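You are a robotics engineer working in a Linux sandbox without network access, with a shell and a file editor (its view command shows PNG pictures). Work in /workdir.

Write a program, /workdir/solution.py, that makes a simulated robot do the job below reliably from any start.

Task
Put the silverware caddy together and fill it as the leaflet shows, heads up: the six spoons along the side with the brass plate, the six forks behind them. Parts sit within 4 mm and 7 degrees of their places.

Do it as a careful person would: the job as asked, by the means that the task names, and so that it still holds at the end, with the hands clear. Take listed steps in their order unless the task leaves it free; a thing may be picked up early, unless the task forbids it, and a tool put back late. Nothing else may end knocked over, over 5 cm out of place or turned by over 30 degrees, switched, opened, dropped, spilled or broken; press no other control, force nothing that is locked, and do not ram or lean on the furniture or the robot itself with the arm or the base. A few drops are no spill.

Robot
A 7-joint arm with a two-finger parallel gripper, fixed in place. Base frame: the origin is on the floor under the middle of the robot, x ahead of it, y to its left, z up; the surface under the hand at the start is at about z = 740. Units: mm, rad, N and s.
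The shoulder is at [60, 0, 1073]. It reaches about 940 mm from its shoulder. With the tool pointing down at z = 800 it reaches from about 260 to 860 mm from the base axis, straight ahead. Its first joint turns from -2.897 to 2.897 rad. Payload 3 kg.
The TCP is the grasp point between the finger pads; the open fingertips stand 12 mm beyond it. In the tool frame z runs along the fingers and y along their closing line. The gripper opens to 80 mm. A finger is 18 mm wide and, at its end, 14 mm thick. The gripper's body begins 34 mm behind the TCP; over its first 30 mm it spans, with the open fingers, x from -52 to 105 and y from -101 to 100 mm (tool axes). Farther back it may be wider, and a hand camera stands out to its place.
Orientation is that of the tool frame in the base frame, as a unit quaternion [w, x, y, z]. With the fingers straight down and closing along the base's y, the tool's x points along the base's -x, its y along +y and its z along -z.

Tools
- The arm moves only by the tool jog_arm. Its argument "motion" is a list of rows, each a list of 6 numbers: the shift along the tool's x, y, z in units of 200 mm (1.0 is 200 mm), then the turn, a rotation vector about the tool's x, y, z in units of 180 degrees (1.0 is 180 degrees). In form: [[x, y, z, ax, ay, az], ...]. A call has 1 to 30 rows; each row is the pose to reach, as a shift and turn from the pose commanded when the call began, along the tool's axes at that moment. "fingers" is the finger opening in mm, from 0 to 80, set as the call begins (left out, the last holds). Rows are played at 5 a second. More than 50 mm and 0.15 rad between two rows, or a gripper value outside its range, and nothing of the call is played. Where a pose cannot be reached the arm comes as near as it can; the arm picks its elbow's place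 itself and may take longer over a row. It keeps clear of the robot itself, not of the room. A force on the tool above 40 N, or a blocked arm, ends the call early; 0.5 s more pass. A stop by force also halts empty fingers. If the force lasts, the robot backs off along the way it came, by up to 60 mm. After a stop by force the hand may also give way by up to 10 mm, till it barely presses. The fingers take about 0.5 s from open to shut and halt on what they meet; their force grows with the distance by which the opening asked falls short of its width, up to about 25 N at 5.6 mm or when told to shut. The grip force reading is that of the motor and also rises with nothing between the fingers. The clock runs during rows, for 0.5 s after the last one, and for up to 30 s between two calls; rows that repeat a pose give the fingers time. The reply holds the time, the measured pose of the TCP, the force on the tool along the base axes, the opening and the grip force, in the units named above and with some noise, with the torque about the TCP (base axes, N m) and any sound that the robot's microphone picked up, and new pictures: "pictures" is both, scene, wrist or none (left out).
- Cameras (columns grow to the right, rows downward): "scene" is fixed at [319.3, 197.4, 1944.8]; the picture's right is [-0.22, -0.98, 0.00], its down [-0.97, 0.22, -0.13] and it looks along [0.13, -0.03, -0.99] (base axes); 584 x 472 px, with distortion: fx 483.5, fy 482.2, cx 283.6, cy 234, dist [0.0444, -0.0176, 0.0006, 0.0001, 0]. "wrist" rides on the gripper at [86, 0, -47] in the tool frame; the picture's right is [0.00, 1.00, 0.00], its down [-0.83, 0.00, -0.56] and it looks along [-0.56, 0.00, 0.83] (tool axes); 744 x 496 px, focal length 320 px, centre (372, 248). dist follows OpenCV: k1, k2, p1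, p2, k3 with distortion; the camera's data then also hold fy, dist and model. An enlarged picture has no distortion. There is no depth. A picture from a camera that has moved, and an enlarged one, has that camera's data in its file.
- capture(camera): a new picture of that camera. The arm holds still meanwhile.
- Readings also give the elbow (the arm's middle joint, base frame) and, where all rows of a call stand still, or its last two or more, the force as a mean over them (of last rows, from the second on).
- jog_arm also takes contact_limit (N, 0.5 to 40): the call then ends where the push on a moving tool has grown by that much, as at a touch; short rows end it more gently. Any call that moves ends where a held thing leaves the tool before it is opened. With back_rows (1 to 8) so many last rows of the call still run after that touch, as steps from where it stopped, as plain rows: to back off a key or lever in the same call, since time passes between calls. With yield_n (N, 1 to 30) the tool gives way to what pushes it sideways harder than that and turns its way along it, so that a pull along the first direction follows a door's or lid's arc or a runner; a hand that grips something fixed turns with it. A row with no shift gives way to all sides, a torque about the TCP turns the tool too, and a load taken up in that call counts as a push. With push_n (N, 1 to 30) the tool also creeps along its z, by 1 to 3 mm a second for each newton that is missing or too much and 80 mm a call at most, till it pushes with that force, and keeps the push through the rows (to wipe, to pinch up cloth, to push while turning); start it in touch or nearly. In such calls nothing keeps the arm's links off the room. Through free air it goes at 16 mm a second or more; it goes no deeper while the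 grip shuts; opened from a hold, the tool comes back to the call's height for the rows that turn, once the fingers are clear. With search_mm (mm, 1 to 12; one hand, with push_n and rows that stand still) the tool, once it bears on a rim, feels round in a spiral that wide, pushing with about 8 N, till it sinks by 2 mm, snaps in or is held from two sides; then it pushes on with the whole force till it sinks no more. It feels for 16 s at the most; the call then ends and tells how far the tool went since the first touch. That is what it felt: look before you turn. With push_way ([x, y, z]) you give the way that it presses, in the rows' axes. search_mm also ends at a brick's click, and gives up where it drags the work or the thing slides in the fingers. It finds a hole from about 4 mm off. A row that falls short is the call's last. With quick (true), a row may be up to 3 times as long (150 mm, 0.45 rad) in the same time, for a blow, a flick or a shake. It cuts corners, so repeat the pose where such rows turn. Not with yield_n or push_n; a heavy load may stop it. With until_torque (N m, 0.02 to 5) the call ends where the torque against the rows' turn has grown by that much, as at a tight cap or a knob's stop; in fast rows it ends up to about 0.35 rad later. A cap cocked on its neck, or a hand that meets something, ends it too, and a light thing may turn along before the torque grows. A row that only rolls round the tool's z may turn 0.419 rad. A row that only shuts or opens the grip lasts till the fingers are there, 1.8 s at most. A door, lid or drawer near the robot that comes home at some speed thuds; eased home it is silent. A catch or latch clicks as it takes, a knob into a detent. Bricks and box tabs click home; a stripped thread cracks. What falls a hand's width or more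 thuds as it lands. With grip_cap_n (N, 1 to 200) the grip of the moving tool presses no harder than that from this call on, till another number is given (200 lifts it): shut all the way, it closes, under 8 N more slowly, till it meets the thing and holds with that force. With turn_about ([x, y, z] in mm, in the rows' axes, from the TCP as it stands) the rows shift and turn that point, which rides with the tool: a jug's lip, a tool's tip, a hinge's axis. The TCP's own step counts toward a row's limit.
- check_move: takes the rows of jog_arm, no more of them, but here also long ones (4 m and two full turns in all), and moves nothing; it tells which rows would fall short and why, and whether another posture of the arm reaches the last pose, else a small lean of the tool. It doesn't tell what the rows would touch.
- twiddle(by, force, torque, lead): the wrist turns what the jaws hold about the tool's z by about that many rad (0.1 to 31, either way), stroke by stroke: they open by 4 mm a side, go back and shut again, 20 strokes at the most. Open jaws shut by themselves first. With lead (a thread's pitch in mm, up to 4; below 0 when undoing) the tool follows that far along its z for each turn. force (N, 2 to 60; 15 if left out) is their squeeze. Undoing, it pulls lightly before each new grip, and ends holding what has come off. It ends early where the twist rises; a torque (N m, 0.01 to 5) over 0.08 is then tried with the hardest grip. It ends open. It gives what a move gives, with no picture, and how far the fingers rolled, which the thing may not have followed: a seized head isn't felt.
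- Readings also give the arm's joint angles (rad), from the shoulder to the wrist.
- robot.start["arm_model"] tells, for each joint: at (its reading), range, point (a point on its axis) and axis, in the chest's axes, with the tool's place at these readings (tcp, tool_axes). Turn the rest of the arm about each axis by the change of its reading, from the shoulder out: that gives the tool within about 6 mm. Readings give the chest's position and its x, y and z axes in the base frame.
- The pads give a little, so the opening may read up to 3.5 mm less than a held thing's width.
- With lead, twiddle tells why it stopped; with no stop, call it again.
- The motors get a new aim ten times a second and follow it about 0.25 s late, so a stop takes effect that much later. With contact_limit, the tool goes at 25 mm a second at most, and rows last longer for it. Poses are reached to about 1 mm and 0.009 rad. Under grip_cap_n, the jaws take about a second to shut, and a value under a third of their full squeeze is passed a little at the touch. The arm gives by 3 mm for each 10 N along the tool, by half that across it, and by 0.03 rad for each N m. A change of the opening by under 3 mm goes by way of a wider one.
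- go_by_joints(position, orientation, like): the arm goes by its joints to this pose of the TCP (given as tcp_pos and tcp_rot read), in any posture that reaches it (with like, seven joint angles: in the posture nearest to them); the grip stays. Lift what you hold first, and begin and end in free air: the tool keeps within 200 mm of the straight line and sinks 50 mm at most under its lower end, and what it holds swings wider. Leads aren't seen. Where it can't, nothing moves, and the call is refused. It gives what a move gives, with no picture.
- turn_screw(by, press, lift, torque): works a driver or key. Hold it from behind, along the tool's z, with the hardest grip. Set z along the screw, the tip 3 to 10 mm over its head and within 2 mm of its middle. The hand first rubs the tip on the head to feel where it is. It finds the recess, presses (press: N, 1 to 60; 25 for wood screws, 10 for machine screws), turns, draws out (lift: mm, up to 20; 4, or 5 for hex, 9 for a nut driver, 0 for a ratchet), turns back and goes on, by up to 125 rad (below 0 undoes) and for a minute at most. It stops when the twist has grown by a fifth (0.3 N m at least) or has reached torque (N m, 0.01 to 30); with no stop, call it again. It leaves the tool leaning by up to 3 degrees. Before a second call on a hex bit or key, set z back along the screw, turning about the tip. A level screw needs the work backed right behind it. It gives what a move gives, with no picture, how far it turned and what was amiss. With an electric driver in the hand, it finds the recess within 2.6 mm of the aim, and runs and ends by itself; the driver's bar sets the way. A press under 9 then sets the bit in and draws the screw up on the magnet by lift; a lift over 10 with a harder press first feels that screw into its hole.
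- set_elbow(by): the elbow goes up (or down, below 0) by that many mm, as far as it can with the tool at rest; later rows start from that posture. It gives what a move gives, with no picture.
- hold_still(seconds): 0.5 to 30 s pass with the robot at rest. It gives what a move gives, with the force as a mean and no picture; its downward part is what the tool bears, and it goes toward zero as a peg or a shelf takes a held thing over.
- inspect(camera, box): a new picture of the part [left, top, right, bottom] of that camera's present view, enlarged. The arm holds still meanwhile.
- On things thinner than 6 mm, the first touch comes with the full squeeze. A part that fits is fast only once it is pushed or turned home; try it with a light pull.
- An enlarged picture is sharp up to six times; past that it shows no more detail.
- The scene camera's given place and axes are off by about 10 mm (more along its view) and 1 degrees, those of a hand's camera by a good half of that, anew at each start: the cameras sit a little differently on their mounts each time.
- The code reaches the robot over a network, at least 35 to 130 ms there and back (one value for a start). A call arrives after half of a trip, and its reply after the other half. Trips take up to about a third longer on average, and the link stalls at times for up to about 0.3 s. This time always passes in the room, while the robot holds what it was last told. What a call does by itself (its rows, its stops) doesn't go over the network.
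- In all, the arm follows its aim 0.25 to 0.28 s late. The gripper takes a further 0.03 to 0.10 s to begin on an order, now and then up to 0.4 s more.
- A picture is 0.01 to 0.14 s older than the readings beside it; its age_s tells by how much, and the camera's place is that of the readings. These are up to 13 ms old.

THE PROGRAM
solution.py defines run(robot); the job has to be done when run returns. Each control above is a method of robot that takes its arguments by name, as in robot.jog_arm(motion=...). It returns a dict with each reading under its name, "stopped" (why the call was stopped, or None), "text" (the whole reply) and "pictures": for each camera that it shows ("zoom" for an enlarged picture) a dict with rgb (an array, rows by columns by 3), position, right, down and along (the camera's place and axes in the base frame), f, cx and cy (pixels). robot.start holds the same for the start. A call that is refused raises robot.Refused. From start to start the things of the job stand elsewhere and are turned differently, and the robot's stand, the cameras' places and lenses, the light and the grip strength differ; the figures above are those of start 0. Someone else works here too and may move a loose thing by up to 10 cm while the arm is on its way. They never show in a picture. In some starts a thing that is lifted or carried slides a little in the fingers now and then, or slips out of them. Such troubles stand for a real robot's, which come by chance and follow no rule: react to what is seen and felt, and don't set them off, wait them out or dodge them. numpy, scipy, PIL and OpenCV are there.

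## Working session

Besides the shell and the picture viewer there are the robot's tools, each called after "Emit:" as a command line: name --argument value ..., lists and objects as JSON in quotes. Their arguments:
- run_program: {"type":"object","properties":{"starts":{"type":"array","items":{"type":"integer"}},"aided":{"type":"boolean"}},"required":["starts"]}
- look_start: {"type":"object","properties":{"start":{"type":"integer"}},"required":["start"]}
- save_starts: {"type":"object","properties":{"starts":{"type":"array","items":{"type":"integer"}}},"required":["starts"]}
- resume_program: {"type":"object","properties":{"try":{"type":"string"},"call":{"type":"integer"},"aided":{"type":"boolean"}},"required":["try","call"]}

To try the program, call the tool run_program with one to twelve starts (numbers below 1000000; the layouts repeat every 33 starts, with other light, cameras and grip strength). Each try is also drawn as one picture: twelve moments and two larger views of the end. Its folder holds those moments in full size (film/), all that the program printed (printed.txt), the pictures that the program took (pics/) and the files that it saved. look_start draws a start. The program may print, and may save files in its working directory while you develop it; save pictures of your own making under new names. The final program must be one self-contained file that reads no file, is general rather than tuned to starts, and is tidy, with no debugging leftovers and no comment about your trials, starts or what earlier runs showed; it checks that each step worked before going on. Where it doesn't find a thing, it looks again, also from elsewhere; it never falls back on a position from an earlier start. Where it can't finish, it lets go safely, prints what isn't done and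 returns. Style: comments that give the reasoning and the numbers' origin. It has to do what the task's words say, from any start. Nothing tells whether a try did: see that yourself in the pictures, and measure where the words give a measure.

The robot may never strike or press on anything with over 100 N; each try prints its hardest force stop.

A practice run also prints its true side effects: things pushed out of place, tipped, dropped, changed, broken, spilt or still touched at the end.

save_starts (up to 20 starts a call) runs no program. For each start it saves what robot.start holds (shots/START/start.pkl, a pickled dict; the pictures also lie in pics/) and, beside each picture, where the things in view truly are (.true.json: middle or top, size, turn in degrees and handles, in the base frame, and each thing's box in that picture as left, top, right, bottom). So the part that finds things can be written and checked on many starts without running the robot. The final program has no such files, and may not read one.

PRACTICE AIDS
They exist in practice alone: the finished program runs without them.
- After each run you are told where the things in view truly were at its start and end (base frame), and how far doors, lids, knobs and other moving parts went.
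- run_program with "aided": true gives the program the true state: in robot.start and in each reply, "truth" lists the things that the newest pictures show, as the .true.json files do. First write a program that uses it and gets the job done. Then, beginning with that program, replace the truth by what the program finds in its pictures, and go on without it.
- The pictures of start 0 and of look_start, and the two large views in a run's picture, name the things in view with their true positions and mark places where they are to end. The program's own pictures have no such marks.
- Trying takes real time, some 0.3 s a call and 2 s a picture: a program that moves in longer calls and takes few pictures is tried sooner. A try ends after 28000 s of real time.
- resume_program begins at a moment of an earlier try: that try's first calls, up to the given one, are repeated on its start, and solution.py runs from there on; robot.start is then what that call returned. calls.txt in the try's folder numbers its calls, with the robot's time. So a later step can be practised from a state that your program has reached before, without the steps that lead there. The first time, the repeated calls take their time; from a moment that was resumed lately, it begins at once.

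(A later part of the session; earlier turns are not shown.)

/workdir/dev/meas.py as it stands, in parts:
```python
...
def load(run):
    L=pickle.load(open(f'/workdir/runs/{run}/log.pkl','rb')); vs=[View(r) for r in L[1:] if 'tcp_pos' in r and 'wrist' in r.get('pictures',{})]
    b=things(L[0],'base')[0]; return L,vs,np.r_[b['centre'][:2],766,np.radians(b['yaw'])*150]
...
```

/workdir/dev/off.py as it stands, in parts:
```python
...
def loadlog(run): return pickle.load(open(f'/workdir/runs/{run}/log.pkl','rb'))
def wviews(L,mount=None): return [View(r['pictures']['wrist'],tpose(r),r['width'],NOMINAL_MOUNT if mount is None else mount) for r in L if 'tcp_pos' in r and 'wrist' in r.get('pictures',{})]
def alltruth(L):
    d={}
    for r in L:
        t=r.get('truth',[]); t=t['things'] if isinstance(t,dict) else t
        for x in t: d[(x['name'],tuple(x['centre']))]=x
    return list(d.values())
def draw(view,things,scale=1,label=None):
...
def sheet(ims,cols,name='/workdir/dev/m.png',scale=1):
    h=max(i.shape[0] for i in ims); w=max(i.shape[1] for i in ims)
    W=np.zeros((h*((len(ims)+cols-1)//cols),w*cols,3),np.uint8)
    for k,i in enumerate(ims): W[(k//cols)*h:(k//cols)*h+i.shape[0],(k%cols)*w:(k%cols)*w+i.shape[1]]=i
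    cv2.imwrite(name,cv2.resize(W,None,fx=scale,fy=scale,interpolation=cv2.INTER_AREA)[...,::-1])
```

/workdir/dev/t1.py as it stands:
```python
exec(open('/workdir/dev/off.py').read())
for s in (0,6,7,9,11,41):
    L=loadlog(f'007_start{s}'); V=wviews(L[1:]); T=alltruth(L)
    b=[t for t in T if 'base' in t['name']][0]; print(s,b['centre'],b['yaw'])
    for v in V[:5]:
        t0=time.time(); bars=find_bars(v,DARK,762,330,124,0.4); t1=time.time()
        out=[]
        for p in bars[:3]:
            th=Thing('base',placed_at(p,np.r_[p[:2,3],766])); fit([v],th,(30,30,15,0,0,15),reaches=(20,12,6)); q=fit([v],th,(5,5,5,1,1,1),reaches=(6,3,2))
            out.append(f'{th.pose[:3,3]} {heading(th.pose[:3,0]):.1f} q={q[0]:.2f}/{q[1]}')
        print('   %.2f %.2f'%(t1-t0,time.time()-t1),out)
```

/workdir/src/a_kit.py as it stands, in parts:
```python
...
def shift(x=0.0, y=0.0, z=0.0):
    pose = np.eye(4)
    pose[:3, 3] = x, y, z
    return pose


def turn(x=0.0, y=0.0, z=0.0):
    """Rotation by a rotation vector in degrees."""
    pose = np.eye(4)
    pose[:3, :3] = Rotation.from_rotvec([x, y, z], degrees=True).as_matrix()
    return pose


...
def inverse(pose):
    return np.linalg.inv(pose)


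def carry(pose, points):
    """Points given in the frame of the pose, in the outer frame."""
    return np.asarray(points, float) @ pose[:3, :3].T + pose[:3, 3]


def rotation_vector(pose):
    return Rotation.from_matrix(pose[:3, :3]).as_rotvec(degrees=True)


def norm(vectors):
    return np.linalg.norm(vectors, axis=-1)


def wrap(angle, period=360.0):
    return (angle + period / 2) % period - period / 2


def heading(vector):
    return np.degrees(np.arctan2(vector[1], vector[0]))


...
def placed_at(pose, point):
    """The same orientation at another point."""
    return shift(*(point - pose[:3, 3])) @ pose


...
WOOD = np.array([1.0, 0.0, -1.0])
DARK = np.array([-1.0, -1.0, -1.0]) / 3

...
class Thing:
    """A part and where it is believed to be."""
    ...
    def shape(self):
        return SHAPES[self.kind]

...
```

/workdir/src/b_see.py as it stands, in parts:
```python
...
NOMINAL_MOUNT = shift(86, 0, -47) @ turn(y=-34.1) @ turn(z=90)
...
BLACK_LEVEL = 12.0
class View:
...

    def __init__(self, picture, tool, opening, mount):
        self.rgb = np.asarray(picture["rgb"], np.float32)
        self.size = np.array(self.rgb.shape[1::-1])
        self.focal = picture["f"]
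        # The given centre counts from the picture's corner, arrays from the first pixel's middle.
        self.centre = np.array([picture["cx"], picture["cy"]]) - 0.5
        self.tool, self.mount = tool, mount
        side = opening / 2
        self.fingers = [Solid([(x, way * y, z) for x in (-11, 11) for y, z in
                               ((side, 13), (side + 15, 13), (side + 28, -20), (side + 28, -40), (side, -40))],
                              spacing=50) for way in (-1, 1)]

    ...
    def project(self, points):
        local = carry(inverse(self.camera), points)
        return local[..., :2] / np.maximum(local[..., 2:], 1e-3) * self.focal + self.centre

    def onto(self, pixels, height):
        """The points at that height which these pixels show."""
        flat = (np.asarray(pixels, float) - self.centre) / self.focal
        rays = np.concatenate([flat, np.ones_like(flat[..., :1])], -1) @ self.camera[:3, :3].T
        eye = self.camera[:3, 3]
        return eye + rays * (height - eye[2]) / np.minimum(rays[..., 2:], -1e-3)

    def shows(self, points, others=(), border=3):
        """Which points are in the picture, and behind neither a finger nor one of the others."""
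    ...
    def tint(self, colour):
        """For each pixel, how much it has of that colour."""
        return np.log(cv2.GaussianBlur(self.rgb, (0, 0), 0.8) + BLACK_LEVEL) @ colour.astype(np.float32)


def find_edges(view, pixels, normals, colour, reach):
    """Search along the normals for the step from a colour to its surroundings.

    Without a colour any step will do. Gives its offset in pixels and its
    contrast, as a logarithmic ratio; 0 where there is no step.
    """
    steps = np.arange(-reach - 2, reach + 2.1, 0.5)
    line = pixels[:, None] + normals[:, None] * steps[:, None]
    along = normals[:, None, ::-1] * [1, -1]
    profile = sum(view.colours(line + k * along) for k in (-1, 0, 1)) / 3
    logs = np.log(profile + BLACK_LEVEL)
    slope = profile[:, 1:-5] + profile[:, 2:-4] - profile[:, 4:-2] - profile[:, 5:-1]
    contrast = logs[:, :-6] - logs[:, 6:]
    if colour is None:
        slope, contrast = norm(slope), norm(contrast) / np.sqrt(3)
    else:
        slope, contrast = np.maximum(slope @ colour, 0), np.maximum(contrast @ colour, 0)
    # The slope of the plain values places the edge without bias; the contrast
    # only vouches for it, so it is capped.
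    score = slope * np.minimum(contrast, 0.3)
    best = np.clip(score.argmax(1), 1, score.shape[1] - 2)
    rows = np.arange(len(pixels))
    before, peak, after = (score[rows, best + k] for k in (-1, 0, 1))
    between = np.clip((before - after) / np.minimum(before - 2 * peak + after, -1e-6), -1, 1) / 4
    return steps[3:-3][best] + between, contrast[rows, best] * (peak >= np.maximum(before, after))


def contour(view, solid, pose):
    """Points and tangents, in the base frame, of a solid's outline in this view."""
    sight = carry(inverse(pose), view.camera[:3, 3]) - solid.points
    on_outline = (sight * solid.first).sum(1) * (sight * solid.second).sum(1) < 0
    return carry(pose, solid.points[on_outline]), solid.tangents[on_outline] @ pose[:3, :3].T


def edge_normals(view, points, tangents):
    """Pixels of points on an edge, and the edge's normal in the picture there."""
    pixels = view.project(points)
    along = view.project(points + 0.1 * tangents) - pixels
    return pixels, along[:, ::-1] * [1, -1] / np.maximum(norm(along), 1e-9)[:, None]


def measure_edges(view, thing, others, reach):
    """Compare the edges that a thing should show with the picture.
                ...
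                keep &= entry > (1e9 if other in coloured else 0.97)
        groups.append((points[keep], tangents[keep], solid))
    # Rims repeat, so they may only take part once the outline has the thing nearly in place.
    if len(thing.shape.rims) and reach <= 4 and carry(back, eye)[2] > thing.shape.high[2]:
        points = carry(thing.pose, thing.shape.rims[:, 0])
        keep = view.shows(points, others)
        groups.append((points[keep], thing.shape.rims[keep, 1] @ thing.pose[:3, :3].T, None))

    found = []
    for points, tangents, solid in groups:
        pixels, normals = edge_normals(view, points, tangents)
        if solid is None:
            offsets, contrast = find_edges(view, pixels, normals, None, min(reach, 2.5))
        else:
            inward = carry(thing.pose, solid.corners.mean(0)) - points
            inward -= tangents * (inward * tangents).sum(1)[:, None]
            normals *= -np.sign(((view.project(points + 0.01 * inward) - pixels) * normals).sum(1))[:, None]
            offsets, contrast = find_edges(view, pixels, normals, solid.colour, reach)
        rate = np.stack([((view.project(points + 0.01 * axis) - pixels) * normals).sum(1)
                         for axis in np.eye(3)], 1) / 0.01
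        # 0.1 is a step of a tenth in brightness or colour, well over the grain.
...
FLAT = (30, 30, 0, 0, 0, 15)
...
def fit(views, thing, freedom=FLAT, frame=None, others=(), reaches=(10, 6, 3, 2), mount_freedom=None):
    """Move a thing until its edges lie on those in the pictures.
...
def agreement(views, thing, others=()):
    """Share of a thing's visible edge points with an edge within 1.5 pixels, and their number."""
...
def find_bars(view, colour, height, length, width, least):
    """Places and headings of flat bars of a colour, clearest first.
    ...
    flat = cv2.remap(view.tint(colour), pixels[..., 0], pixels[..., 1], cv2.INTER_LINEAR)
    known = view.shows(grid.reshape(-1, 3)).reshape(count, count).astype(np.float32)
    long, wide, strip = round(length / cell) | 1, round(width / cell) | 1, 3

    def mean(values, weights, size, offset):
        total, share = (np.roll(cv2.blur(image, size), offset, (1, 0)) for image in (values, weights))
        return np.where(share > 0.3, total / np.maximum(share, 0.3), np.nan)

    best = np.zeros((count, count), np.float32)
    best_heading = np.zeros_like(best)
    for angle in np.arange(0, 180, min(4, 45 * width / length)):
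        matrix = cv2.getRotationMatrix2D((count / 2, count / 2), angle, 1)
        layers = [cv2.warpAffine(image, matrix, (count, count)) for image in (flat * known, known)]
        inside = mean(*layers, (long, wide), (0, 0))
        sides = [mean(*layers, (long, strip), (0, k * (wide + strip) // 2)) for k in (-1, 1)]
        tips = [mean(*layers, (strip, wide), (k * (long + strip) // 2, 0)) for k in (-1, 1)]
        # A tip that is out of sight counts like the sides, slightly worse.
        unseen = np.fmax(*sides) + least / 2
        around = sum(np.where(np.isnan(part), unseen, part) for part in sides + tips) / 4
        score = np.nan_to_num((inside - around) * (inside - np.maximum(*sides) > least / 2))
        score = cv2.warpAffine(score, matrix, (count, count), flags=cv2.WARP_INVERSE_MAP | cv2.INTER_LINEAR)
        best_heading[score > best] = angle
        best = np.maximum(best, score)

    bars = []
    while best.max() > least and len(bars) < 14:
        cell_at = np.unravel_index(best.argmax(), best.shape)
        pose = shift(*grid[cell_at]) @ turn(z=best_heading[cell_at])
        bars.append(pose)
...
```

```bash
cd /workdir; python3 - <<'EOF'
s=open('src/b_see.py').read()
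old=s[s.index("        inside = mean(*layers, (long, wide)"):s.index("        score = cv2.warpAffine(score")]
new='''        lengthwise, crosswise = mean(*layers, (long, strip)), mean(*layers, (strip, wide))
        sides = np.minimum(*(step(lengthwise, wide, way, 0) for way in (-1, 1)))
        # A tip that is out of sight counts for the least contrast.
        tips = sum(np.nan_to_num(step(crosswise, long, way, 1), nan=least) for way in (-1, 1))
        score = np.nan_to_num((2 * sides + tips) / 4 * (sides > least / 2))
'''
s=s.replace(old,new)
old=s[s.index("    def mean(values, weights"):s.index("    best = np.zeros((count")]
new='''    def mean(values, weights, size):
        share = cv2.blur(weights, size)
        return np.where(share > 0.3, cv2.blur(values, size) / np.maximum(share, 0.3), np.nan)

    def step(strips, extent, way, axis):
        inner, outer = (np.roll(strips, way * ((extent + k * strip) // 2), axis) for k in (-1, 1))
        return inner - outer

'''
s=s.replace(old,new)
old=s[s.index("    # The slope of the plain values"):s.index("def contour")]
new='''    # The contrast helps to choose the edge, but it peaks on the dark side of
    # it; the slope of the plain values places it without that bias.
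    chosen = (slope * np.minimum(contrast, 1.0)).argmax(1)
    near = abs(np.arange(slope.shape[1]) - chosen[:, None]) <= 2
    best = np.clip((slope * near).argmax(1), 1, slope.shape[1] - 2)
    rows = np.arange(len(pixels))
    before, peak, after = (slope[rows, best + k] for k in (-1, 0, 1))
    between = np.clip((before - after) / np.minimum(before - 2 * peak + after, -1e-6), -1, 1) / 4
    return steps[3:-3][best] + between, contrast[rows, best] * (peak >= np.maximum(before, after))


'''
s=s.replace(old,new)
open('src/b_see.py','w').write(s)
s=open('src/a_kit.py').read()
s=s.replace("DARK = np.array([-1.0, -1.0, -1.0]) / 3","DARK = np.array([-1.0, 0.0, 0.0])      # shadows and wood are brown, so red tells best")
open('src/a_kit.py','w').write(s)
EOF
sed -i 's/reaches=(20,12,6)/reaches=(14,10,6)/' dev/t1.py; python3 dev/t1.py
```

```text
0 [610.0, 129.0, 753.0] -89.0
   0.30 0.22 ['[609.62 133.14 762.48] 90.8 q=0.40/618']
   0.27 0.20 ['[609.65 109.8  754.94] 90.7 q=0.48/618']
   0.24 0.20 ['[612.02 140.37 753.11] 90.5 q=0.55/509']
   0.27 0.46 ['[955.89 199.44 746.09] 77.8 q=0.44/562', '[613.51 133.47 761.39] 90.4 q=0.45/618']
   0.28 0.20 ['[609.39 113.38 753.48] 90.6 q=0.52/515']
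6 [416.0, 521.0, 753.0] -16.0
   0.27 0.20 ['[417.99 522.06 764.31] 163.5 q=0.94/618']
   0.22 0.19 ['[417.21 520.75 764.61] 163.5 q=1.00/600']
   0.28 0.18 ['[415.98 521.87 764.39] 163.5 q=0.98/495']
   0.25 0.25 ['[417.59 521.05 764.71] 163.5 q=0.92/618']
   0.28 0.19 ['[416.92 519.37 764.48] 163.5 q=1.00/499']
7 [533.0, 499.0, 753.0] -43.0
   0.26 0.20 ['[531.35 494.76 777.37] 137.8 q=0.94/618']
   0.22 0.21 ['[531.93 493.72 778.06] 137.9 q=0.98/600']
   0.23 0.16 ['[527.32 507.16 777.22] 137.8 q=0.52/508']
   0.24 0.38 ['[529.22 490.69 775.26] 137.8 q=0.91/618', '[668.03 726.81 771.75] 123.7 q=0.39/556']
   0.24 0.17 ['[525.44 500.42 776.68] 137.8 q=1.00/487']
9 [441.0, 484.0, 753.0] -51.0
   0.27 0.38 ['[436.14 481.59 765.05] 130.3 q=0.94/618', '[765.73 692.7  748.37] 42.7 q=0.33/462']
   0.24 0.35 ['[438.21 480.79 766.13] 130.2 q=0.99/600', '[763.8  678.25 766.27] 38.6 q=0.43/331']
   0.24 0.17 ['[436.45 487.07 763.99] 130.3 q=0.53/508']
   0.26 0.41 ['[438.55 480.67 764.9 ] 130.3 q=0.91/618', '[768.28 676.97 768.87] 36.3 q=0.34/618']
   0.26 0.15 ['[449.13 471.98 765.07] 130.3 q=0.48/512']
11 [450.0, 409.0, 753.0] 150.0
   0.23 0.19 ['[450.2  410.66 766.43] 150.3 q=1.00/618']
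   0.27 0.24 ['[450.43 409.84 766.56] 150.3 q=1.00/600']
   0.24 0.16 ['[449.2  408.85 766.7 ] 150.3 q=0.98/501']
   0.24 0.24 ['[450.27 409.83 766.4 ] 150.4 q=0.97/618']
   0.24 0.18 ['[451.05 408.84 766.74] 150.4 q=0.99/499']
41 [538.0, 498.0, 753.0] -46.0
   0.28 0.20 ['[545.07 494.13 758.16] 133.8 q=0.94/618']
   0.23 0.19 ['[544.07 493.43 758.72] 133.8 q=1.00/600']
   0.26 0.18 ['[530.26 516.68 757.  ] 133.7 q=0.57/529']
   0.24 0.21 ['[545.89 495.09 759.06] 133.6 q=0.91/618']
   0.24 0.12 ['[443.99 585.86 757.71] 133.8 q=0.79/296']
```

```bash
cd /workdir; cat >> src/b_see.py <<'EOF'


def best_fit(views, kind, poses, freedom=FLAT, others=(), reaches=(8, 5, 3, 2), enough=0.85):
    """Fit a part from each first guess in turn; the best result and its agreement."""
    best, best_share = None, -1.0
    for pose in poses:
        thing = Thing(kind, pose)
        share, count = fit(views, thing, freedom, others=others, reaches=reaches)
        share *= count >= 25
        if share > best_share:
            best, best_share = thing, share
        if share >= enough:
            break
    return best, best_share
EOF
cat > dev/t1.py <<'EOF'
exec(open('/workdir/dev/off.py').read())
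for s in (0,6,7,9,11,41):
    L=loadlog(f'007_start{s}'); V=wviews(L[1:]); T=alltruth(L)
    b=[t for t in T if 'base' in t['name']][0]; print(s,b['centre'],b['yaw'])
    for v in V[:5]:
        t0=time.time(); bars=find_bars(v,DARK,762,330,124,0.4); t1=time.time()
        out=[]
        for p in bars[:3]:
            p0=placed_at(p,np.r_[p[:2,3],766])
            th,q=best_fit([v],'base',[p0@shift(x) for x in (0,10,-10,20,-20)],(30,30,15,1,1,15),reaches=(10,8,5,3,2))
            out.append(f'{p0[:2,3]} {th.pose[:3,3]} {heading(th.pose[:3,0]):.1f} q={q:.2f}')
        print('   %.2f %.2f'%(t1-t0,time.time()-t1),out)
EOF
python3 dev/t1.py
```

```text
0 [610.0, 129.0, 753.0] -89.0
   0.30 0.46 ['[602.43 133.23] [609.39 125.46 753.12] 90.7 q=0.94']
   0.24 0.69 ['[608.27 112.65] [609.74  84.36 752.93] 90.7 q=0.65']
   0.24 0.60 ['[611.79 124.58] [612.03 140.36 753.11] 90.5 q=0.55']
   0.29 1.48 ['[920.9  208.81] [940.95 202.12 757.28] 78.8 q=0.45', '[605.9  128.81] [613.49 133.41 761.48] 90.4 q=0.46']
   0.26 0.55 ['[609.72 125.17] [609.04 126.61 753.3 ] 90.6 q=0.99']
6 [416.0, 521.0, 753.0] -16.0
   0.30 0.16 ['[415.37 516.61] [417.99 522.06 764.31] 163.5 q=0.94']
   0.28 0.15 ['[418.55 520.57] [417.21 520.74 764.61] 163.5 q=1.00']
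   0.27 0.14 ['[415.66 522.38] [415.98 521.87 764.4 ] 163.5 q=0.98']
   0.29 0.16 ['[415.81 514.85] [417.6  521.05 764.71] 163.5 q=0.92']
   0.29 0.12 ['[415.02 517.23] [416.92 519.37 764.48] 163.5 q=1.00']
7 [533.0, 499.0, 753.0] -43.0
   0.25 0.17 ['[529.81 493.11] [531.35 494.76 777.37] 137.8 q=0.94']
   0.26 0.15 ['[535.44 495.53] [531.93 493.72 778.06] 137.9 q=0.98']
   0.26 0.11 ['[535.33 498.88] [539.2  495.67 776.69] 137.9 q=0.99']
   0.27 0.88 ['[534.09 490.07] [529.22 490.69 775.25] 137.8 q=0.91', '[669.09 735.07] [680.78 734.2  760.47] 123.6 q=0.43']
   0.25 0.13 ['[531.76 500.43] [525.44 500.42 776.68] 137.8 q=1.00']
9 [441.0, 484.0, 753.0] -51.0
   0.27 0.74 ['[431.42 480.14] [436.14 481.58 765.05] 130.3 q=0.94', '[746.42 670.14] [766.15 693.07 747.35] 42.8 q=0.33']
   0.24 0.76 ['[440.68 484.34] [438.21 480.79 766.13] 130.2 q=0.99', '[760.68 664.34] [765.38 678.16 764.94] 38.2 q=0.44']
   0.25 0.63 ['[438.76 486.34] [436.38 487.13 763.96] 130.3 q=0.54']
   0.25 0.80 ['[429.91 485.42] [438.84 481.23 764.82] 130.2 q=0.91', '[759.91 665.42] [765.06 674.87 768.2 ] 36.6 q=0.34']
   0.27 0.14 ['[432.04 488.28] [437.25 485.43 765.11] 130.3 q=0.98']
11 [450.0, 409.0, 753.0] 150.0
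   0.27 0.16 ['[446.24 408.87] [450.2  410.66 766.43] 150.3 q=1.00']
   0.25 0.16 ['[453.24 412.99] [450.43 409.84 766.56] 150.3 q=1.00']
   0.21 0.10 ['[452.8  409.02] [449.19 408.85 766.7 ] 150.3 q=0.98']
   0.25 0.15 ['[451.51 406.26] [450.27 409.83 766.4 ] 150.4 q=0.97']
   0.25 0.13 ['[449.81 409.48] [451.05 408.84 766.74] 150.4 q=0.99']
41 [538.0, 498.0, 753.0] -46.0
   0.26 0.15 ['[537.95 494.97] [545.06 494.13 758.16] 133.8 q=0.94']
   0.24 0.15 ['[543.62 495.42] [544.07 493.43 758.72] 133.8 q=1.00']
   0.25 0.67 ['[538.97 511.82] [542.78 504.25 758.55] 133.7 q=0.98']
   0.25 0.48 ['[536.24 494.32] [545.89 495.09 759.06] 133.6 q=0.91']
   0.25 0.43 ['[436.59 589.33] [444.01 585.81 757.69] 133.8 q=0.79']
```

```bash
cd /workdir; cat > dev/t2.py <<'EOF'
exec(open('/workdir/dev/off.py').read())
L=loadlog(f'007_start0'); V=wviews(L[1:]); ims=[]
for v,p in ((V[1],[608.27,122.65,766]),(V[3],[605.9,128.8,766])):
    th=Thing('base',shift(*p)@turn(z=90))
    for reach in (10,8,5):
        im=draw(v,[th]); pts,rate,off,found=measure_edges(v,th,[],reach)
        so=th.shape.solids[0]; P,Tn=contour(v,so,th.pose); k=v.shows(P); px,n=edge_normals(v,P[k],Tn[k]); n*=np.sign(((px-v.project(th.middle))*n).sum(1))[:,None]
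        for q,f in zip(px+n*off[:,None],found): cv2.circle(im,tuple(int(round(a)) for a in q),1,(255,0,0) if f else (0,0,255),-1)
        ims.append(im[40:340,110:650]); fit([v],th,(30,30,15,1,1,15),reaches=(reach,)); print(th.pose[:3,3])
sheet(ims,3)
EOF
python3 dev/t2.py
```

```text
[609.71 116.62 762.52]
[612.72 115.92 759.52]
[613.04 116.63 759.78]
[610.23 137.63 762.24]
[613.08 134.16 761.07]
[613.52 133.8  761.16]
```

View /workdir/dev/m.png

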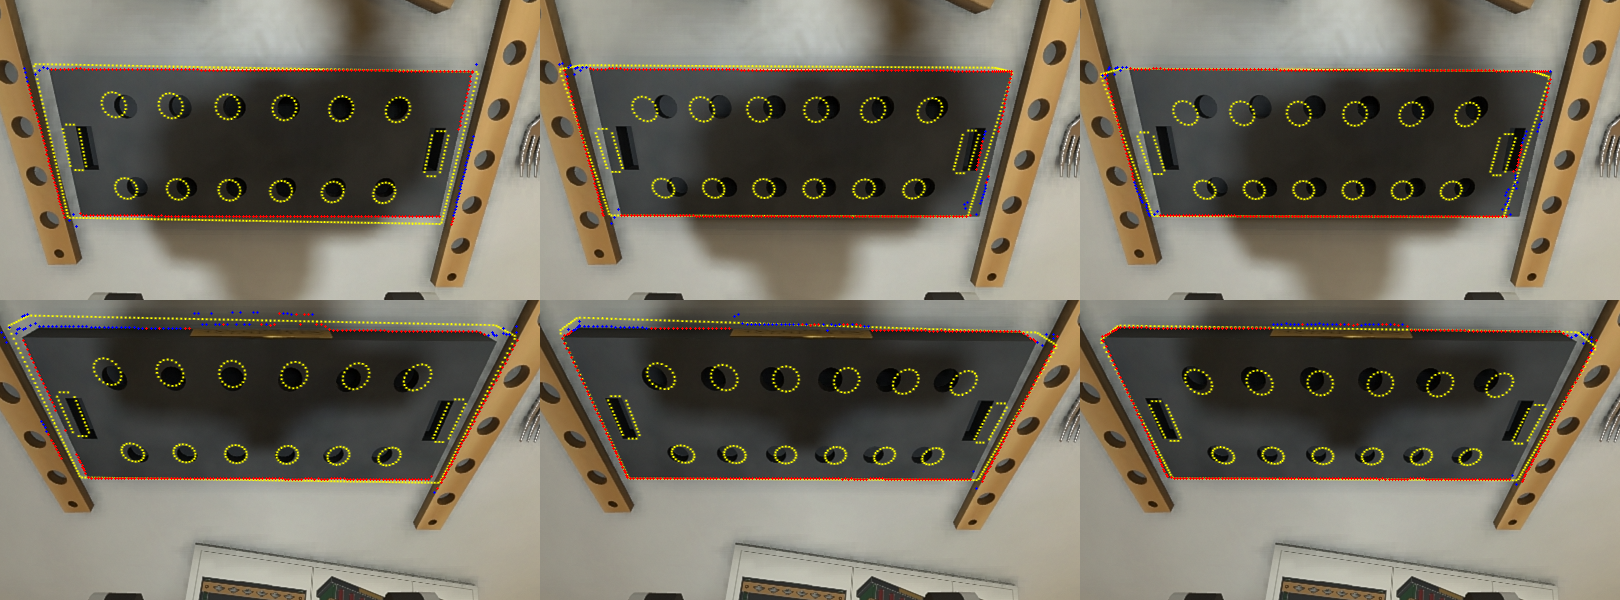

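```bash
cd /workdir; python3 - <<'EOF'
s=open('src/b_see.py').read()
s=s.replace('''    if colour is None:
        slope, contrast = norm(slope), norm(contrast) / np.sqrt(3)
    else:
        slope, contrast = np.maximum(slope @ colour, 0), np.maximum(contrast @ colour, 0)
''','''    likeness = 1.0
    if colour is None:
        slope, contrast = norm(slope), norm(contrast) / np.sqrt(3)
    else:
        slope, contrast = np.maximum(slope @ colour, 0), np.maximum(contrast @ colour, 0)
        # A neighbour's edge may be the stronger one, but it has another hue on its inner side.
        hue = logs[:, :-6] @ WOOD
        likeness = 1 / (1 + ((hue - np.median(hue[:, 0])) / 0.25) ** 2)
''').replace("chosen = (slope * np.minimum(contrast, 1.0)).argmax(1)","chosen = (slope * np.minimum(contrast, 1.0) * likeness).argmax(1)")
s=s.replace('''    for points, tangents, solid in groups:
        pixels''','''    for points, tangents, solid in groups:
        if not len(points):
            continue
        pixels''').replace("    found = []\n    for points, tangents, solid","    found = [(np.zeros((0, 3)), np.zeros((0, 3)), np.zeros(0), np.zeros(0, bool))]\n    for points, tangents, solid")
open('src/b_see.py','w').write(s)
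s=open('src/a_kit.py').read()
s=s.replace("DARK = np.array([-1.0, 0.0, 0.0])      # shadows and wood are brown, so red tells best","DARK = np.array([-1.0, -1.0, -1.0]) / 3")
open('src/a_kit.py','w').write(s)
EOF
python3 dev/t1.py | cut -c1-150
```

```text
0 [610.0, 129.0, 753.0] -89.0
   0.28 0.49 ['[ 407.43 -316.77] [ 414.11 -305.93  769.79] -0.2 q=0.39', '[602.43 133.23] [609.39 125.46 753.12] 90.7 q=0.94']
   0.28 0.80 ['[608.27 112.65] [609.71  83.33 753.75] 90.6 q=0.68']
   0.26 0.63 ['[611.79 124.58] [612.02 140.42 753.12] 90.5 q=0.56']
   0.25 0.62 ['[920.9  208.81] [940.91 202.27 757.28] 78.5 q=0.45']
   0.24 0.71 ['[609.72 100.17] [609.56  82.64 752.94] 90.6 q=0.74']
6 [416.0, 521.0, 753.0] -16.0
   0.27 0.09 ['[415.37 516.61] [417.99 522.07 764.29] 163.5 q=0.94']
   0.25 0.07 ['[418.55 520.57] [417.21 520.74 764.61] 163.5 q=1.00']
   0.15 0.07 ['[415.66 522.38] [415.99 521.85 764.43] 163.5 q=0.97']
   0.22 0.62 ['[415.81 514.85] [417.61 521.11 764.68] 163.5 q=0.93', '[745.81 589.85] [694.9  540.72 793.19] 131.3 q=0.35']
   0.26 0.12 ['[415.02 517.23] [416.9  519.36 764.54] 163.5 q=1.00']
7 [533.0, 499.0, 753.0] -43.0
   0.25 0.44 ['[529.81 493.11] [531.35 494.76 777.37] 137.8 q=0.94', '[ 89.81 678.11] [ 79.54 683.94 747.74] 44.2 q=0.40']
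   0.23 0.10 ['[535.44 495.53] [531.93 493.72 778.06] 137.9 q=0.98']
   0.16 0.06 ['[535.33 498.88] [539.2  495.66 776.7 ] 137.9 q=0.99']
   0.17 0.57 ['[669.09 735.07] [681.88 734.9  759.76] 123.5 q=0.41', '[534.09 490.07] [529.23 490.71 775.25] 137.8 q=0.92']
   0.21 0.10 ['[531.76 500.43] [525.43 500.42 776.68] 137.8 q=1.00']
9 [441.0, 484.0, 753.0] -51.0
   0.22 0.42 ['[431.42 480.14] [436.14 481.59 765.05] 130.3 q=0.94', '[746.42 670.14] [766.17 693.28 747.69] 42.8 q=0.32']
   0.14 0.33 ['[440.68 484.34] [438.2  480.78 766.13] 130.2 q=0.99', '[760.68 664.34] [765.66 677.94 764.78] 38.1 q=0.42']
   0.16 0.35 ['[423.76 506.34] [414.76 514.09 764.35] 130.3 q=0.70']
   0.15 0.48 ['[429.91 485.42] [438.37 480.48 765.08] 130.4 q=0.87', '[759.91 665.42] [763.64 674.15 769.02] 36.5 q=0.35']
   0.15 0.07 ['[432.04 488.28] [437.23 485.45 765.2 ] 130.3 q=0.97']
11 [450.0, 409.0, 753.0] 150.0
   0.21 0.10 ['[451.24 408.87] [450.21 410.66 766.42] 150.3 q=1.00']
   0.14 0.07 ['[453.24 412.99] [450.44 409.84 766.56] 150.3 q=1.00']
   0.15 0.07 ['[452.8  409.02] [449.2  408.85 766.68] 150.3 q=0.97']
   0.14 0.08 ['[451.51 406.26] [450.27 409.84 766.39] 150.3 q=0.96']
   0.15 0.08 ['[449.81 409.48] [451.05 408.84 766.72] 150.4 q=0.98']
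41 [538.0, 498.0, 753.0] -46.0
   0.19 0.59 ['[542.95 489.97] [545.08 494.15 758.16] 133.8 q=0.98', '[852.95 689.97] [857.47 695.01 771.29] 32.1 q=0.32']
   0.26 0.13 ['[543.62 495.42] [544.06 493.42 758.73] 133.8 q=1.00']
   0.18 0.08 ['[538.97 511.82] [542.64 504.61 758.65] 133.7 q=0.97']
   0.23 0.25 ['[536.24 499.32] [545.99 495.18 759.02] 133.6 q=0.97']
   0.17 0.38 ['[436.59 589.33] [443.91 585.95 757.74] 133.8 q=0.78']
```

```bash
cd /workdir; cat >> src/b_see.py <<'EOF'


def find_long_part(view, kind, others=(), doubt=0):
    """Bases or rails lying at a height known to within the doubt, best match first.

    The long sides of a bar are easy to match, but its short ones are easily
    taken for a neighbour's. So it is slid along its length until the holes
    match too.
    """
    shape = SHAPES[kind]
    length, width, height = shape.high - shape.low
    colour = shape.solids[0].colour
    found = []
    for bar in find_bars(view, colour, view.table + height, length, width, 0.25)[:3]:
        guesses = []
        for rise in np.arange(-doubt, doubt + 1, 6):
            thing = Thing(kind, bar @ shift(z=rise - shape.high[2]))
            fit([view], thing, (0, 30, 0, 0, 0, 15), thing.pose, others, reaches=(12, 6))
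            guesses += [thing.pose @ shift(x) for x in np.arange(-36, 37, 3)]
        guesses.sort(key=lambda pose: -agreement([view], Thing(kind, pose), others)[0])
        freedom = (5, 5, 8, 1, 1, 2) if doubt else FLAT
        thing, share = best_fit([view], kind, guesses[:3], freedom, others, reaches=(4, 3, 2))
        if share > 0.7:
            found.append((share, thing))
            if kind == "base":
                break
    return [thing for _, thing in sorted(found, key=lambda pair: -pair[0])]


def find_ends(view, others=()):
    """Ends that stand in a holder or lie on the table."""
    green = (view.tint(GREEN) > view.table_tint(GREEN) + 0.2).astype(np.uint8)
    count, labels, stats, centres = cv2.connectedComponentsWithStats(
        cv2.morphologyEx(green, cv2.MORPH_OPEN, np.ones((3, 3))))
    coloured = [solid for solid in END.solids if solid.colour is not None]
    centroid = np.array([0, 0, 36.0])       # of the end's green face
    found = []
    for blob in range(1, count):
        if stats[blob, cv2.CC_STAT_AREA] < 300:
            continue
        mask = labels == blob

        def overlap(pose):
            drawn = np.zeros(mask.shape, np.uint8)
            for solid in coloured:
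                cv2.fillConvexPoly(drawn, cv2.convexHull(view.project(carry(pose, solid.corners)).astype(np.int32)), 1)
            return np.count_nonzero(mask & (drawn > 0)) / np.count_nonzero(mask | (drawn > 0))

        standing = shift(*view.onto(centres[blob], view.table + HOLDER_HEIGHT + centroid[2]))
        lying = shift(*view.onto(centres[blob], view.table + 6))
        guesses = ([standing @ turn(z=a) @ shift(*-centroid) for a in range(0, 180, 10)]
                   + [lying @ turn(z=a) @ turn(x=90) @ shift(*-centroid) for a in range(0, 360, 15)])
        guesses.sort(key=overlap, reverse=True)
        thing, share = best_fit([view], "end", guesses[:5], others=others, reaches=(14, 10, 6, 4, 3, 2), enough=0.8)
        if share > 0.6:
            found.append(thing)
    return found


def lying_pose(point, angle):
    """Cutlery lying hollow side up, with its handle's end at the point and its head toward the angle."""
    return shift(*point) @ turn(z=angle - 90) @ turn(x=-90)


def find_cutlery(view, others=()):
    """Forks and spoons lying on the table."""
    found = []
    for bar in find_bars(view, RED, view.table + HANDLE_RADIUS, HANDLE_LENGTH, 2 * HANDLE_RADIUS, 0.35):
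        way = heading(bar[:3, 0])
        thing = Thing("fork", lying_pose(carry(bar, [-HANDLE_LENGTH / 2, 0, 0]), way))
        share, count = fit([view], thing, frame=shift(*bar[:3, 3]), others=others, reaches=(6, 4, 3, 2))
        if share < 0.7 or count < 60:
            continue
        about = shift(*carry(thing.pose, [0, 0, HANDLE_LENGTH / 2]))
        guesses = [Thing(kind, pose) for kind in CUTLERY
                   for pose in (thing.pose, about @ turn(z=180) @ inverse(about) @ thing.pose)]
        scores = [head_score(view, guess, others) for guess in guesses]
        thing = guesses[int(np.argmax(scores))]
        thing.scores = np.array(scores)
        found.append(thing)
    return found


def head_score(view, thing, others):
    """How well the picture shows the steel of this piece, from 0 to 1."""
    shares = []
    for solid in thing.shape.solids[1:]:
        points, tangents = contour(view, solid, thing.pose)
        keep = view.shows(points, others)
        if keep.sum() < 4:
            shares.append(0.3)
            continue
        offsets, contrast = find_edges(view, *edge_normals(view, points[keep], tangents[keep]), None, 2.5)
        shares.append(np.mean(np.minimum(contrast / 0.3, 1) * (abs(offsets) < 1.8)))
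    return np.average(shares, weights=(1, 1, 2))
EOF
python3 - <<'EOF'
s=open('/workdir/src/b_see.py').read()
s=s.replace("def __init__(self, picture, tool, opening, mount):","def __init__(self, picture, tool, opening, mount, table):").replace("self.tool, self.mount = tool, mount","self.tool, self.mount, self.table = tool, mount, table")
s=s.replace('''@ colour.astype(np.float32)
''','''@ colour.astype(np.float32)

    def table_tint(self, colour):
        """The tint of the table, which is the bluest large surface in this brown room."""
        coarse = self.rgb[::8, ::8].reshape(-1, 3)
        bright = coarse[coarse[:, 2] >= np.percentile(coarse[:, 2], 80)]
        return np.log(np.median(bright, 0) + BLACK_LEVEL) @ colour
''')
open('/workdir/src/b_see.py','w').write(s)
s=open('/workdir/dev/off.py').read()
s=s.replace("NOMINAL_MOUNT if mount is None else mount)","NOMINAL_MOUNT if mount is None else mount,740)")
open('/workdir/dev/off.py','w').write(s)
EOF
cat > dev/t1.py <<'EOF'
exec(open('/workdir/dev/off.py').read())
M={}
for s in (0,6,7,9,11,41):
    L=loadlog(f'007_start{s}'); V=wviews(L[1:]); T=alltruth(L)
    b=[t for t in T if 'base' in t['name']][0]; print(s,b['centre'],b['yaw'])
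    own=[]
    for v in V[:5]:
        t0=time.time(); r=find_long_part(v,'base',doubt=12)
        print('   %.2f'%(time.time()-t0),[f'{th.pose[:3,3]} {heading(th.pose[:3,0]):.1f} {agreement([v],th)[0]:.2f}' for th in r]); own+=r[:1]
    th=Thing('base',placed_at(own[1].pose,np.r_[own[1].pose[:2,3],766])); th.pose=shift(*th.pose[:3,3])@turn(z=heading(th.pose[:3,0]))
    q=fit(V[1:2],th,(0,0,0,0,0,0),mount_freedom=(10,10,10,1,1,1),reaches=(12,8,4,3,2))
    for v in V: v.mount=V[1].mount
    q=fit(V[:6],th,(20,20,0,0,0,3),mount_freedom=(10,10,10,1,1,1),reaches=(14,10,8,6,4,3,2,2))
    D=inverse(NOMINAL_MOUNT)@V[0].mount
    print('  joint',th.pose[:3,3],heading(th.pose[:3,0]).round(2),q,D[:3,3],rotation_vector(D)); M[s]=V[0].mount
pickle.dump(M,open('/workdir/dev/mounts.pkl','wb'))
EOF
python3 dev/t1.py
```

```text
0 [610.0, 129.0, 753.0] -89.0
   3.86 ['[609.39 125.46 753.12] 90.7 0.94']
   2.65 ['[609.21 127.33 753.46] 90.6 1.00']
   2.95 ['[611.93 130.28 753.16] 90.5 0.92']
   3.42 ['[614.6 127.6 753.8] 90.4 0.95']
   3.20 ['[609.03 126.61 753.33] 90.6 0.96']
  joint [610.14 128.7  766.  ] 90.96 (np.float64(0.9463862559241706), 3376) [ -2.06   5.81 -11.51] [ 0.06  0.71 -0.06]
6 [416.0, 521.0, 753.0] -16.0
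   3.56 ['[417.99 522.06 764.29] 163.5 0.94']
   4.03 ['[417.21 520.74 764.61] 163.5 1.00']
   3.25 ['[415.99 521.85 764.43] 163.5 0.97']
   2.77 ['[417.61 521.11 764.68] 163.5 0.93']
   2.42 ['[416.89 519.36 764.54] 163.5 1.00']
  joint [416.16 520.51 766.  ] 163.71 (np.float64(0.9437445062994433), 3413) [ 1.73  1.99 -1.22] [ 0.41 -0.08 -0.31]
7 [533.0, 499.0, 753.0] -43.0
   1.96 ['[531.35 494.76 777.37] 137.8 0.94']
   2.27 ['[531.93 493.72 778.06] 137.9 0.98']
   2.32 ['[539.2  495.66 776.71] 137.9 0.99']
   4.96 ['[529.23 490.71 775.24] 137.8 0.92']
   3.02 ['[525.43 500.42 776.69] 137.8 1.00']
  joint [532.79 499.19 766.  ] 137.39 (np.float64(0.9390492855059784), 3429) [ 3.7  -1.04 12.51] [-0.19 -0.23  0.42]
9 [441.0, 484.0, 753.0] -51.0
   3.63 ['[436.14 481.59 765.05] 130.3 0.94']
   3.22 ['[438.2  480.78 766.13] 130.2 0.99']
   2.44 ['[443.24 480.47 765.16] 130.3 0.93']
   3.01 ['[438.55 480.67 764.9 ] 130.3 0.91']
   2.89 ['[437.22 485.45 765.2 ] 130.3 0.97']
  joint [440.6 483.6 766. ] 129.48 (np.float64(0.9442823803967327), 3428) [3.35 0.11 0.79] [-0.73 -0.66  0.55]
11 [450.0, 409.0, 753.0] 150.0
   3.28 ['[450.21 410.66 766.42] 150.3 1.00']
   2.32 ['[450.44 409.84 766.56] 150.3 1.00']
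   2.67 ['[449.19 408.85 766.69] 150.3 0.97']
   3.72 ['[450.27 409.85 766.39] 150.3 0.96']
   3.04 ['[451.05 408.84 766.72] 150.4 0.98']
  joint [450.21 408.67 766.  ] 150.28 (np.float64(0.9548236665695132), 3431) [0.42 0.07 0.15] [ 0.27 -0.18 -0.02]
41 [538.0, 498.0, 753.0] -46.0
   1.85 ['[545.08 494.14 758.16] 133.8 0.98']
   1.85 ['[544.06 493.42 758.73] 133.8 1.00']
   2.44 ['[542.78 504.25 758.55] 133.7 0.97']
   2.24 ['[545.99 495.18 759.02] 133.6 0.97']
   1.64 ['[444.27 585.55 757.52] 133.8 0.79']
  joint [537.98 497.89 766.  ] 133.83 (np.float64(0.9448194892867625), 3407) [ 7.17  4.04 -7.04] [ 0.49  0.09 -0.05]
```

```bash
cd /workdir; cat > dev/t3.py <<'EOF'
exec(open('/workdir/dev/off.py').read())
M=pickle.load(open('/workdir/dev/mounts.pkl','rb')); ims=[]
for s in map(int,sys.argv[1:]):
    L=loadlog(f'007_start{s}'); V=wviews(L[1:],M[s]); T=alltruth(L)
    for k in (0,5,6,7):
        v=V[k]; t0=time.time(); E=find_ends(v); t1=time.time(); R=find_long_part(v,'rail',E); t2=time.time(); C=find_cutlery(v,E); t3=time.time()
        print(s,k,'t %.1f %.1f %.1f'%(t1-t0,t2-t1,t3-t2))
        for th in E+R+C:
            t=min(T,key=lambda t:norm(th.middle-t['centre'])); e=th.middle-t['centre']
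            yaw=heading(th.pose[:3,0])-t['yaw']
            sc=getattr(th,'scores',None)
            print('   ',th.kind,'' if th.kind in t['name'] else 'WRONG',e[:2].round(1),'%.1f'%wrap(yaw,180),'q%.2f'%agreement([v],th,[o for o in E if o is not th])[0],sc if sc is not None else '',end=';' if th.kind in('end','rail') else '\n')
        print()
        ims.append(draw(v,E+R+C))
sheet(ims,2)
EOF
python3 dev/t3.py 0 9
```

```text
0 0 t 0.8 1.3 1.1
    end  [-0.1  0.8] -1.1 q0.81 ;    fork  [-0.3  0.4] -0.1 q0.88 [0.55 0.12 0.52 0.12]
    spoon  [ 1.4 -1.3] 0.0 q0.87 [0.45 0.12 0.71 0.12]
    spoon  [ 1.  -0.4] 0.6 q0.88 [0.42 0.11 0.7  0.11]
    spoon  [ 1.1 -0.6] 0.5 q0.88 [0.46 0.13 0.65 0.12]
    spoon WRONG [-2.1  1. ] 0.5 q0.87 [0.49 0.13 0.59 0.11]
    fork  [0.3 1.2] 0.5 q0.88 [0.51 0.11 0.47 0.11]
    spoon WRONG [-2.3  0.6] -0.1 q0.87 [0.54 0.12 0.62 0.11]

0 5 t 0.6 1.1 0.9
    end  [-0.2  0.7] -0.7 q0.93 ;    end  [-0.3  0.8] -0.1 q0.75 ;    rail  [0.2 0.6] 0.6 q0.97 ;    spoon WRONG [-2.7  0.7] -0.1 q0.73 [0.39 0.09 0.44 0.07]
    spoon  [1.3 0.1] 0.6 q0.83 [0.4  0.06 0.68 0.05]
    spoon WRONG [-2.4  1.3] 0.6 q0.84 [0.39 0.06 0.58 0.1 ]
    spoon  [-0.5 -0. ] 0.5 q0.88 [0.35 0.43 0.35 0.65]

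0 6 t 0.1 1.1 1.1
    end  [0.2 0.3] 0.6 q0.97 ;    rail  [-0.1 -0. ] 0.0 q0.77 ;    fork  [0.4 0.2] 0.2 q0.87 [0.58 0.11 0.5  0.12]
    fork  [-0.1  0.8] -0.4 q0.88 [0.45 0.09 0.45 0.22]
    fork  [0.2 0.7] 0.5 q0.90 [0.51 0.14 0.47 0.14]
    fork  [0.5 0.2] 0.5 q0.88 [0.47 0.1  0.43 0.15]
    fork  [ 0.1 -0.8] -0.3 q0.90 [0.57 0.11 0.53 0.12]
    fork  [1.  1.1] 0.3 q0.88 [0.36 0.06 0.36 0.06]

0 7 t 1.2 2.1 1.1
    end  [-0.8 -0.1] -0.2 q1.00 ;    end  [-0.8 -0.1] -0.2 q1.00 ;    rail  [-0.3 -0.1] 0.6 q0.72 ;    spoon  [ 1.  -0.3] -0.3 q0.90 [0.44 0.36 0.77 0.23]
    spoon  [ 2.  -0.1] -0.2 q0.88 [0.45 0.07 0.66 0.07]
    spoon  [ 1.  -0.1] 0.6 q0.88 [0.5  0.1  0.84 0.1 ]
    spoon  [ 0.9 -0.3] 0.1 q0.90 [0.48 0.11 0.89 0.12]
    spoon  [1.1 0.3] 0.5 q0.88 [0.44 0.12 0.76 0.11]
    spoon  [0.6 0.8] 0.7 q0.89 [0.47 0.11 0.84 0.12]

9 0 t 0.7 0.9 1.0
    rail  [0.5 0.7] 0.3 q0.92 ;    rail  [-0.  -0.4] 0.1 q0.71 ;    spoon  [2.2 0.5] 0.7 q0.87 [0.33 0.1  0.56 0.08]
    fork  [0.1 0.6] 0.1 q0.87 [0.5  0.3  0.46 0.3 ]
    spoon WRONG [-2. -2.] -0.1 q0.86 [0.46 0.33 0.48 0.33]
    fork  [-1.   0.3] 0.1 q0.83 [0.48 0.34 0.39 0.34]
    spoon  [ 2.4 -0.2] -0.3 q0.87 [0.34 0.08 0.59 0.09]
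    spoon  [ 1.7 -0. ] 0.2 q0.87 [0.49 0.1  0.69 0.09]

9 5 t 0.5 1.4 0.8
    end  [-0.2 -0.1] 0.6 q0.97 ;    end  [-0.8 -0.4] -0.7 q0.88 ;    end  [ 3.2 -0.7] 0.7 q0.78 ;    rail  [ 0.2 -0.1] -0.2 q0.95 ;    rail  [-0.3 -0.3] 0.0 q0.77 ;    spoon  [1.4 0.2] 0.5 q0.86 [0.52 0.2  0.74 0.2 ]

9 6 t 0.6 1.0 0.9
    end  [-0.1 -0.5] 0.3 q0.88 ;    rail  [-0.   0.4] 0.1 q0.94 ;    fork  [-0.8  1.2] -0.4 q0.88 [0.48 0.1  0.46 0.1 ]
    fork  [-1.  -1.7] 0.1 q1.00 [0.57 0.3  0.49 0.3 ]
    fork  [-2.2 -1.8] -0.3 q0.98 [0.62 0.3  0.57 0.3 ]
    fork  [-1.3 -2.2] -0.3 q1.00 [0.54 0.3  0.52 0.3 ]

9 7 t 0.1 1.2 1.1
    end  [-0.5 -0.2] -0.4 q0.89 ;    rail  [-0.4  0.3] 0.2 q0.73 ;    spoon  [ 0.7 -0.4] 0.6 q0.88 [0.51 0.12 0.87 0.11]
    spoon  [0.5 0.8] 0.6 q0.90 [0.45 0.08 0.83 0.1 ]
    spoon  [0.8 0.1] -0.4 q0.88 [0.45 0.12 0.85 0.09]
    spoon  [ 1.1 -0. ] -0.6 q0.90 [0.49 0.1  0.78 0.11]
    spoon  [0.2 0.3] 0.1 q0.88 [0.48 0.12 0.89 0.12]
    spoon  [ 64.4 -43. ] 1.5 q0.88 [0.41 0.11 0.68 0.11]
```

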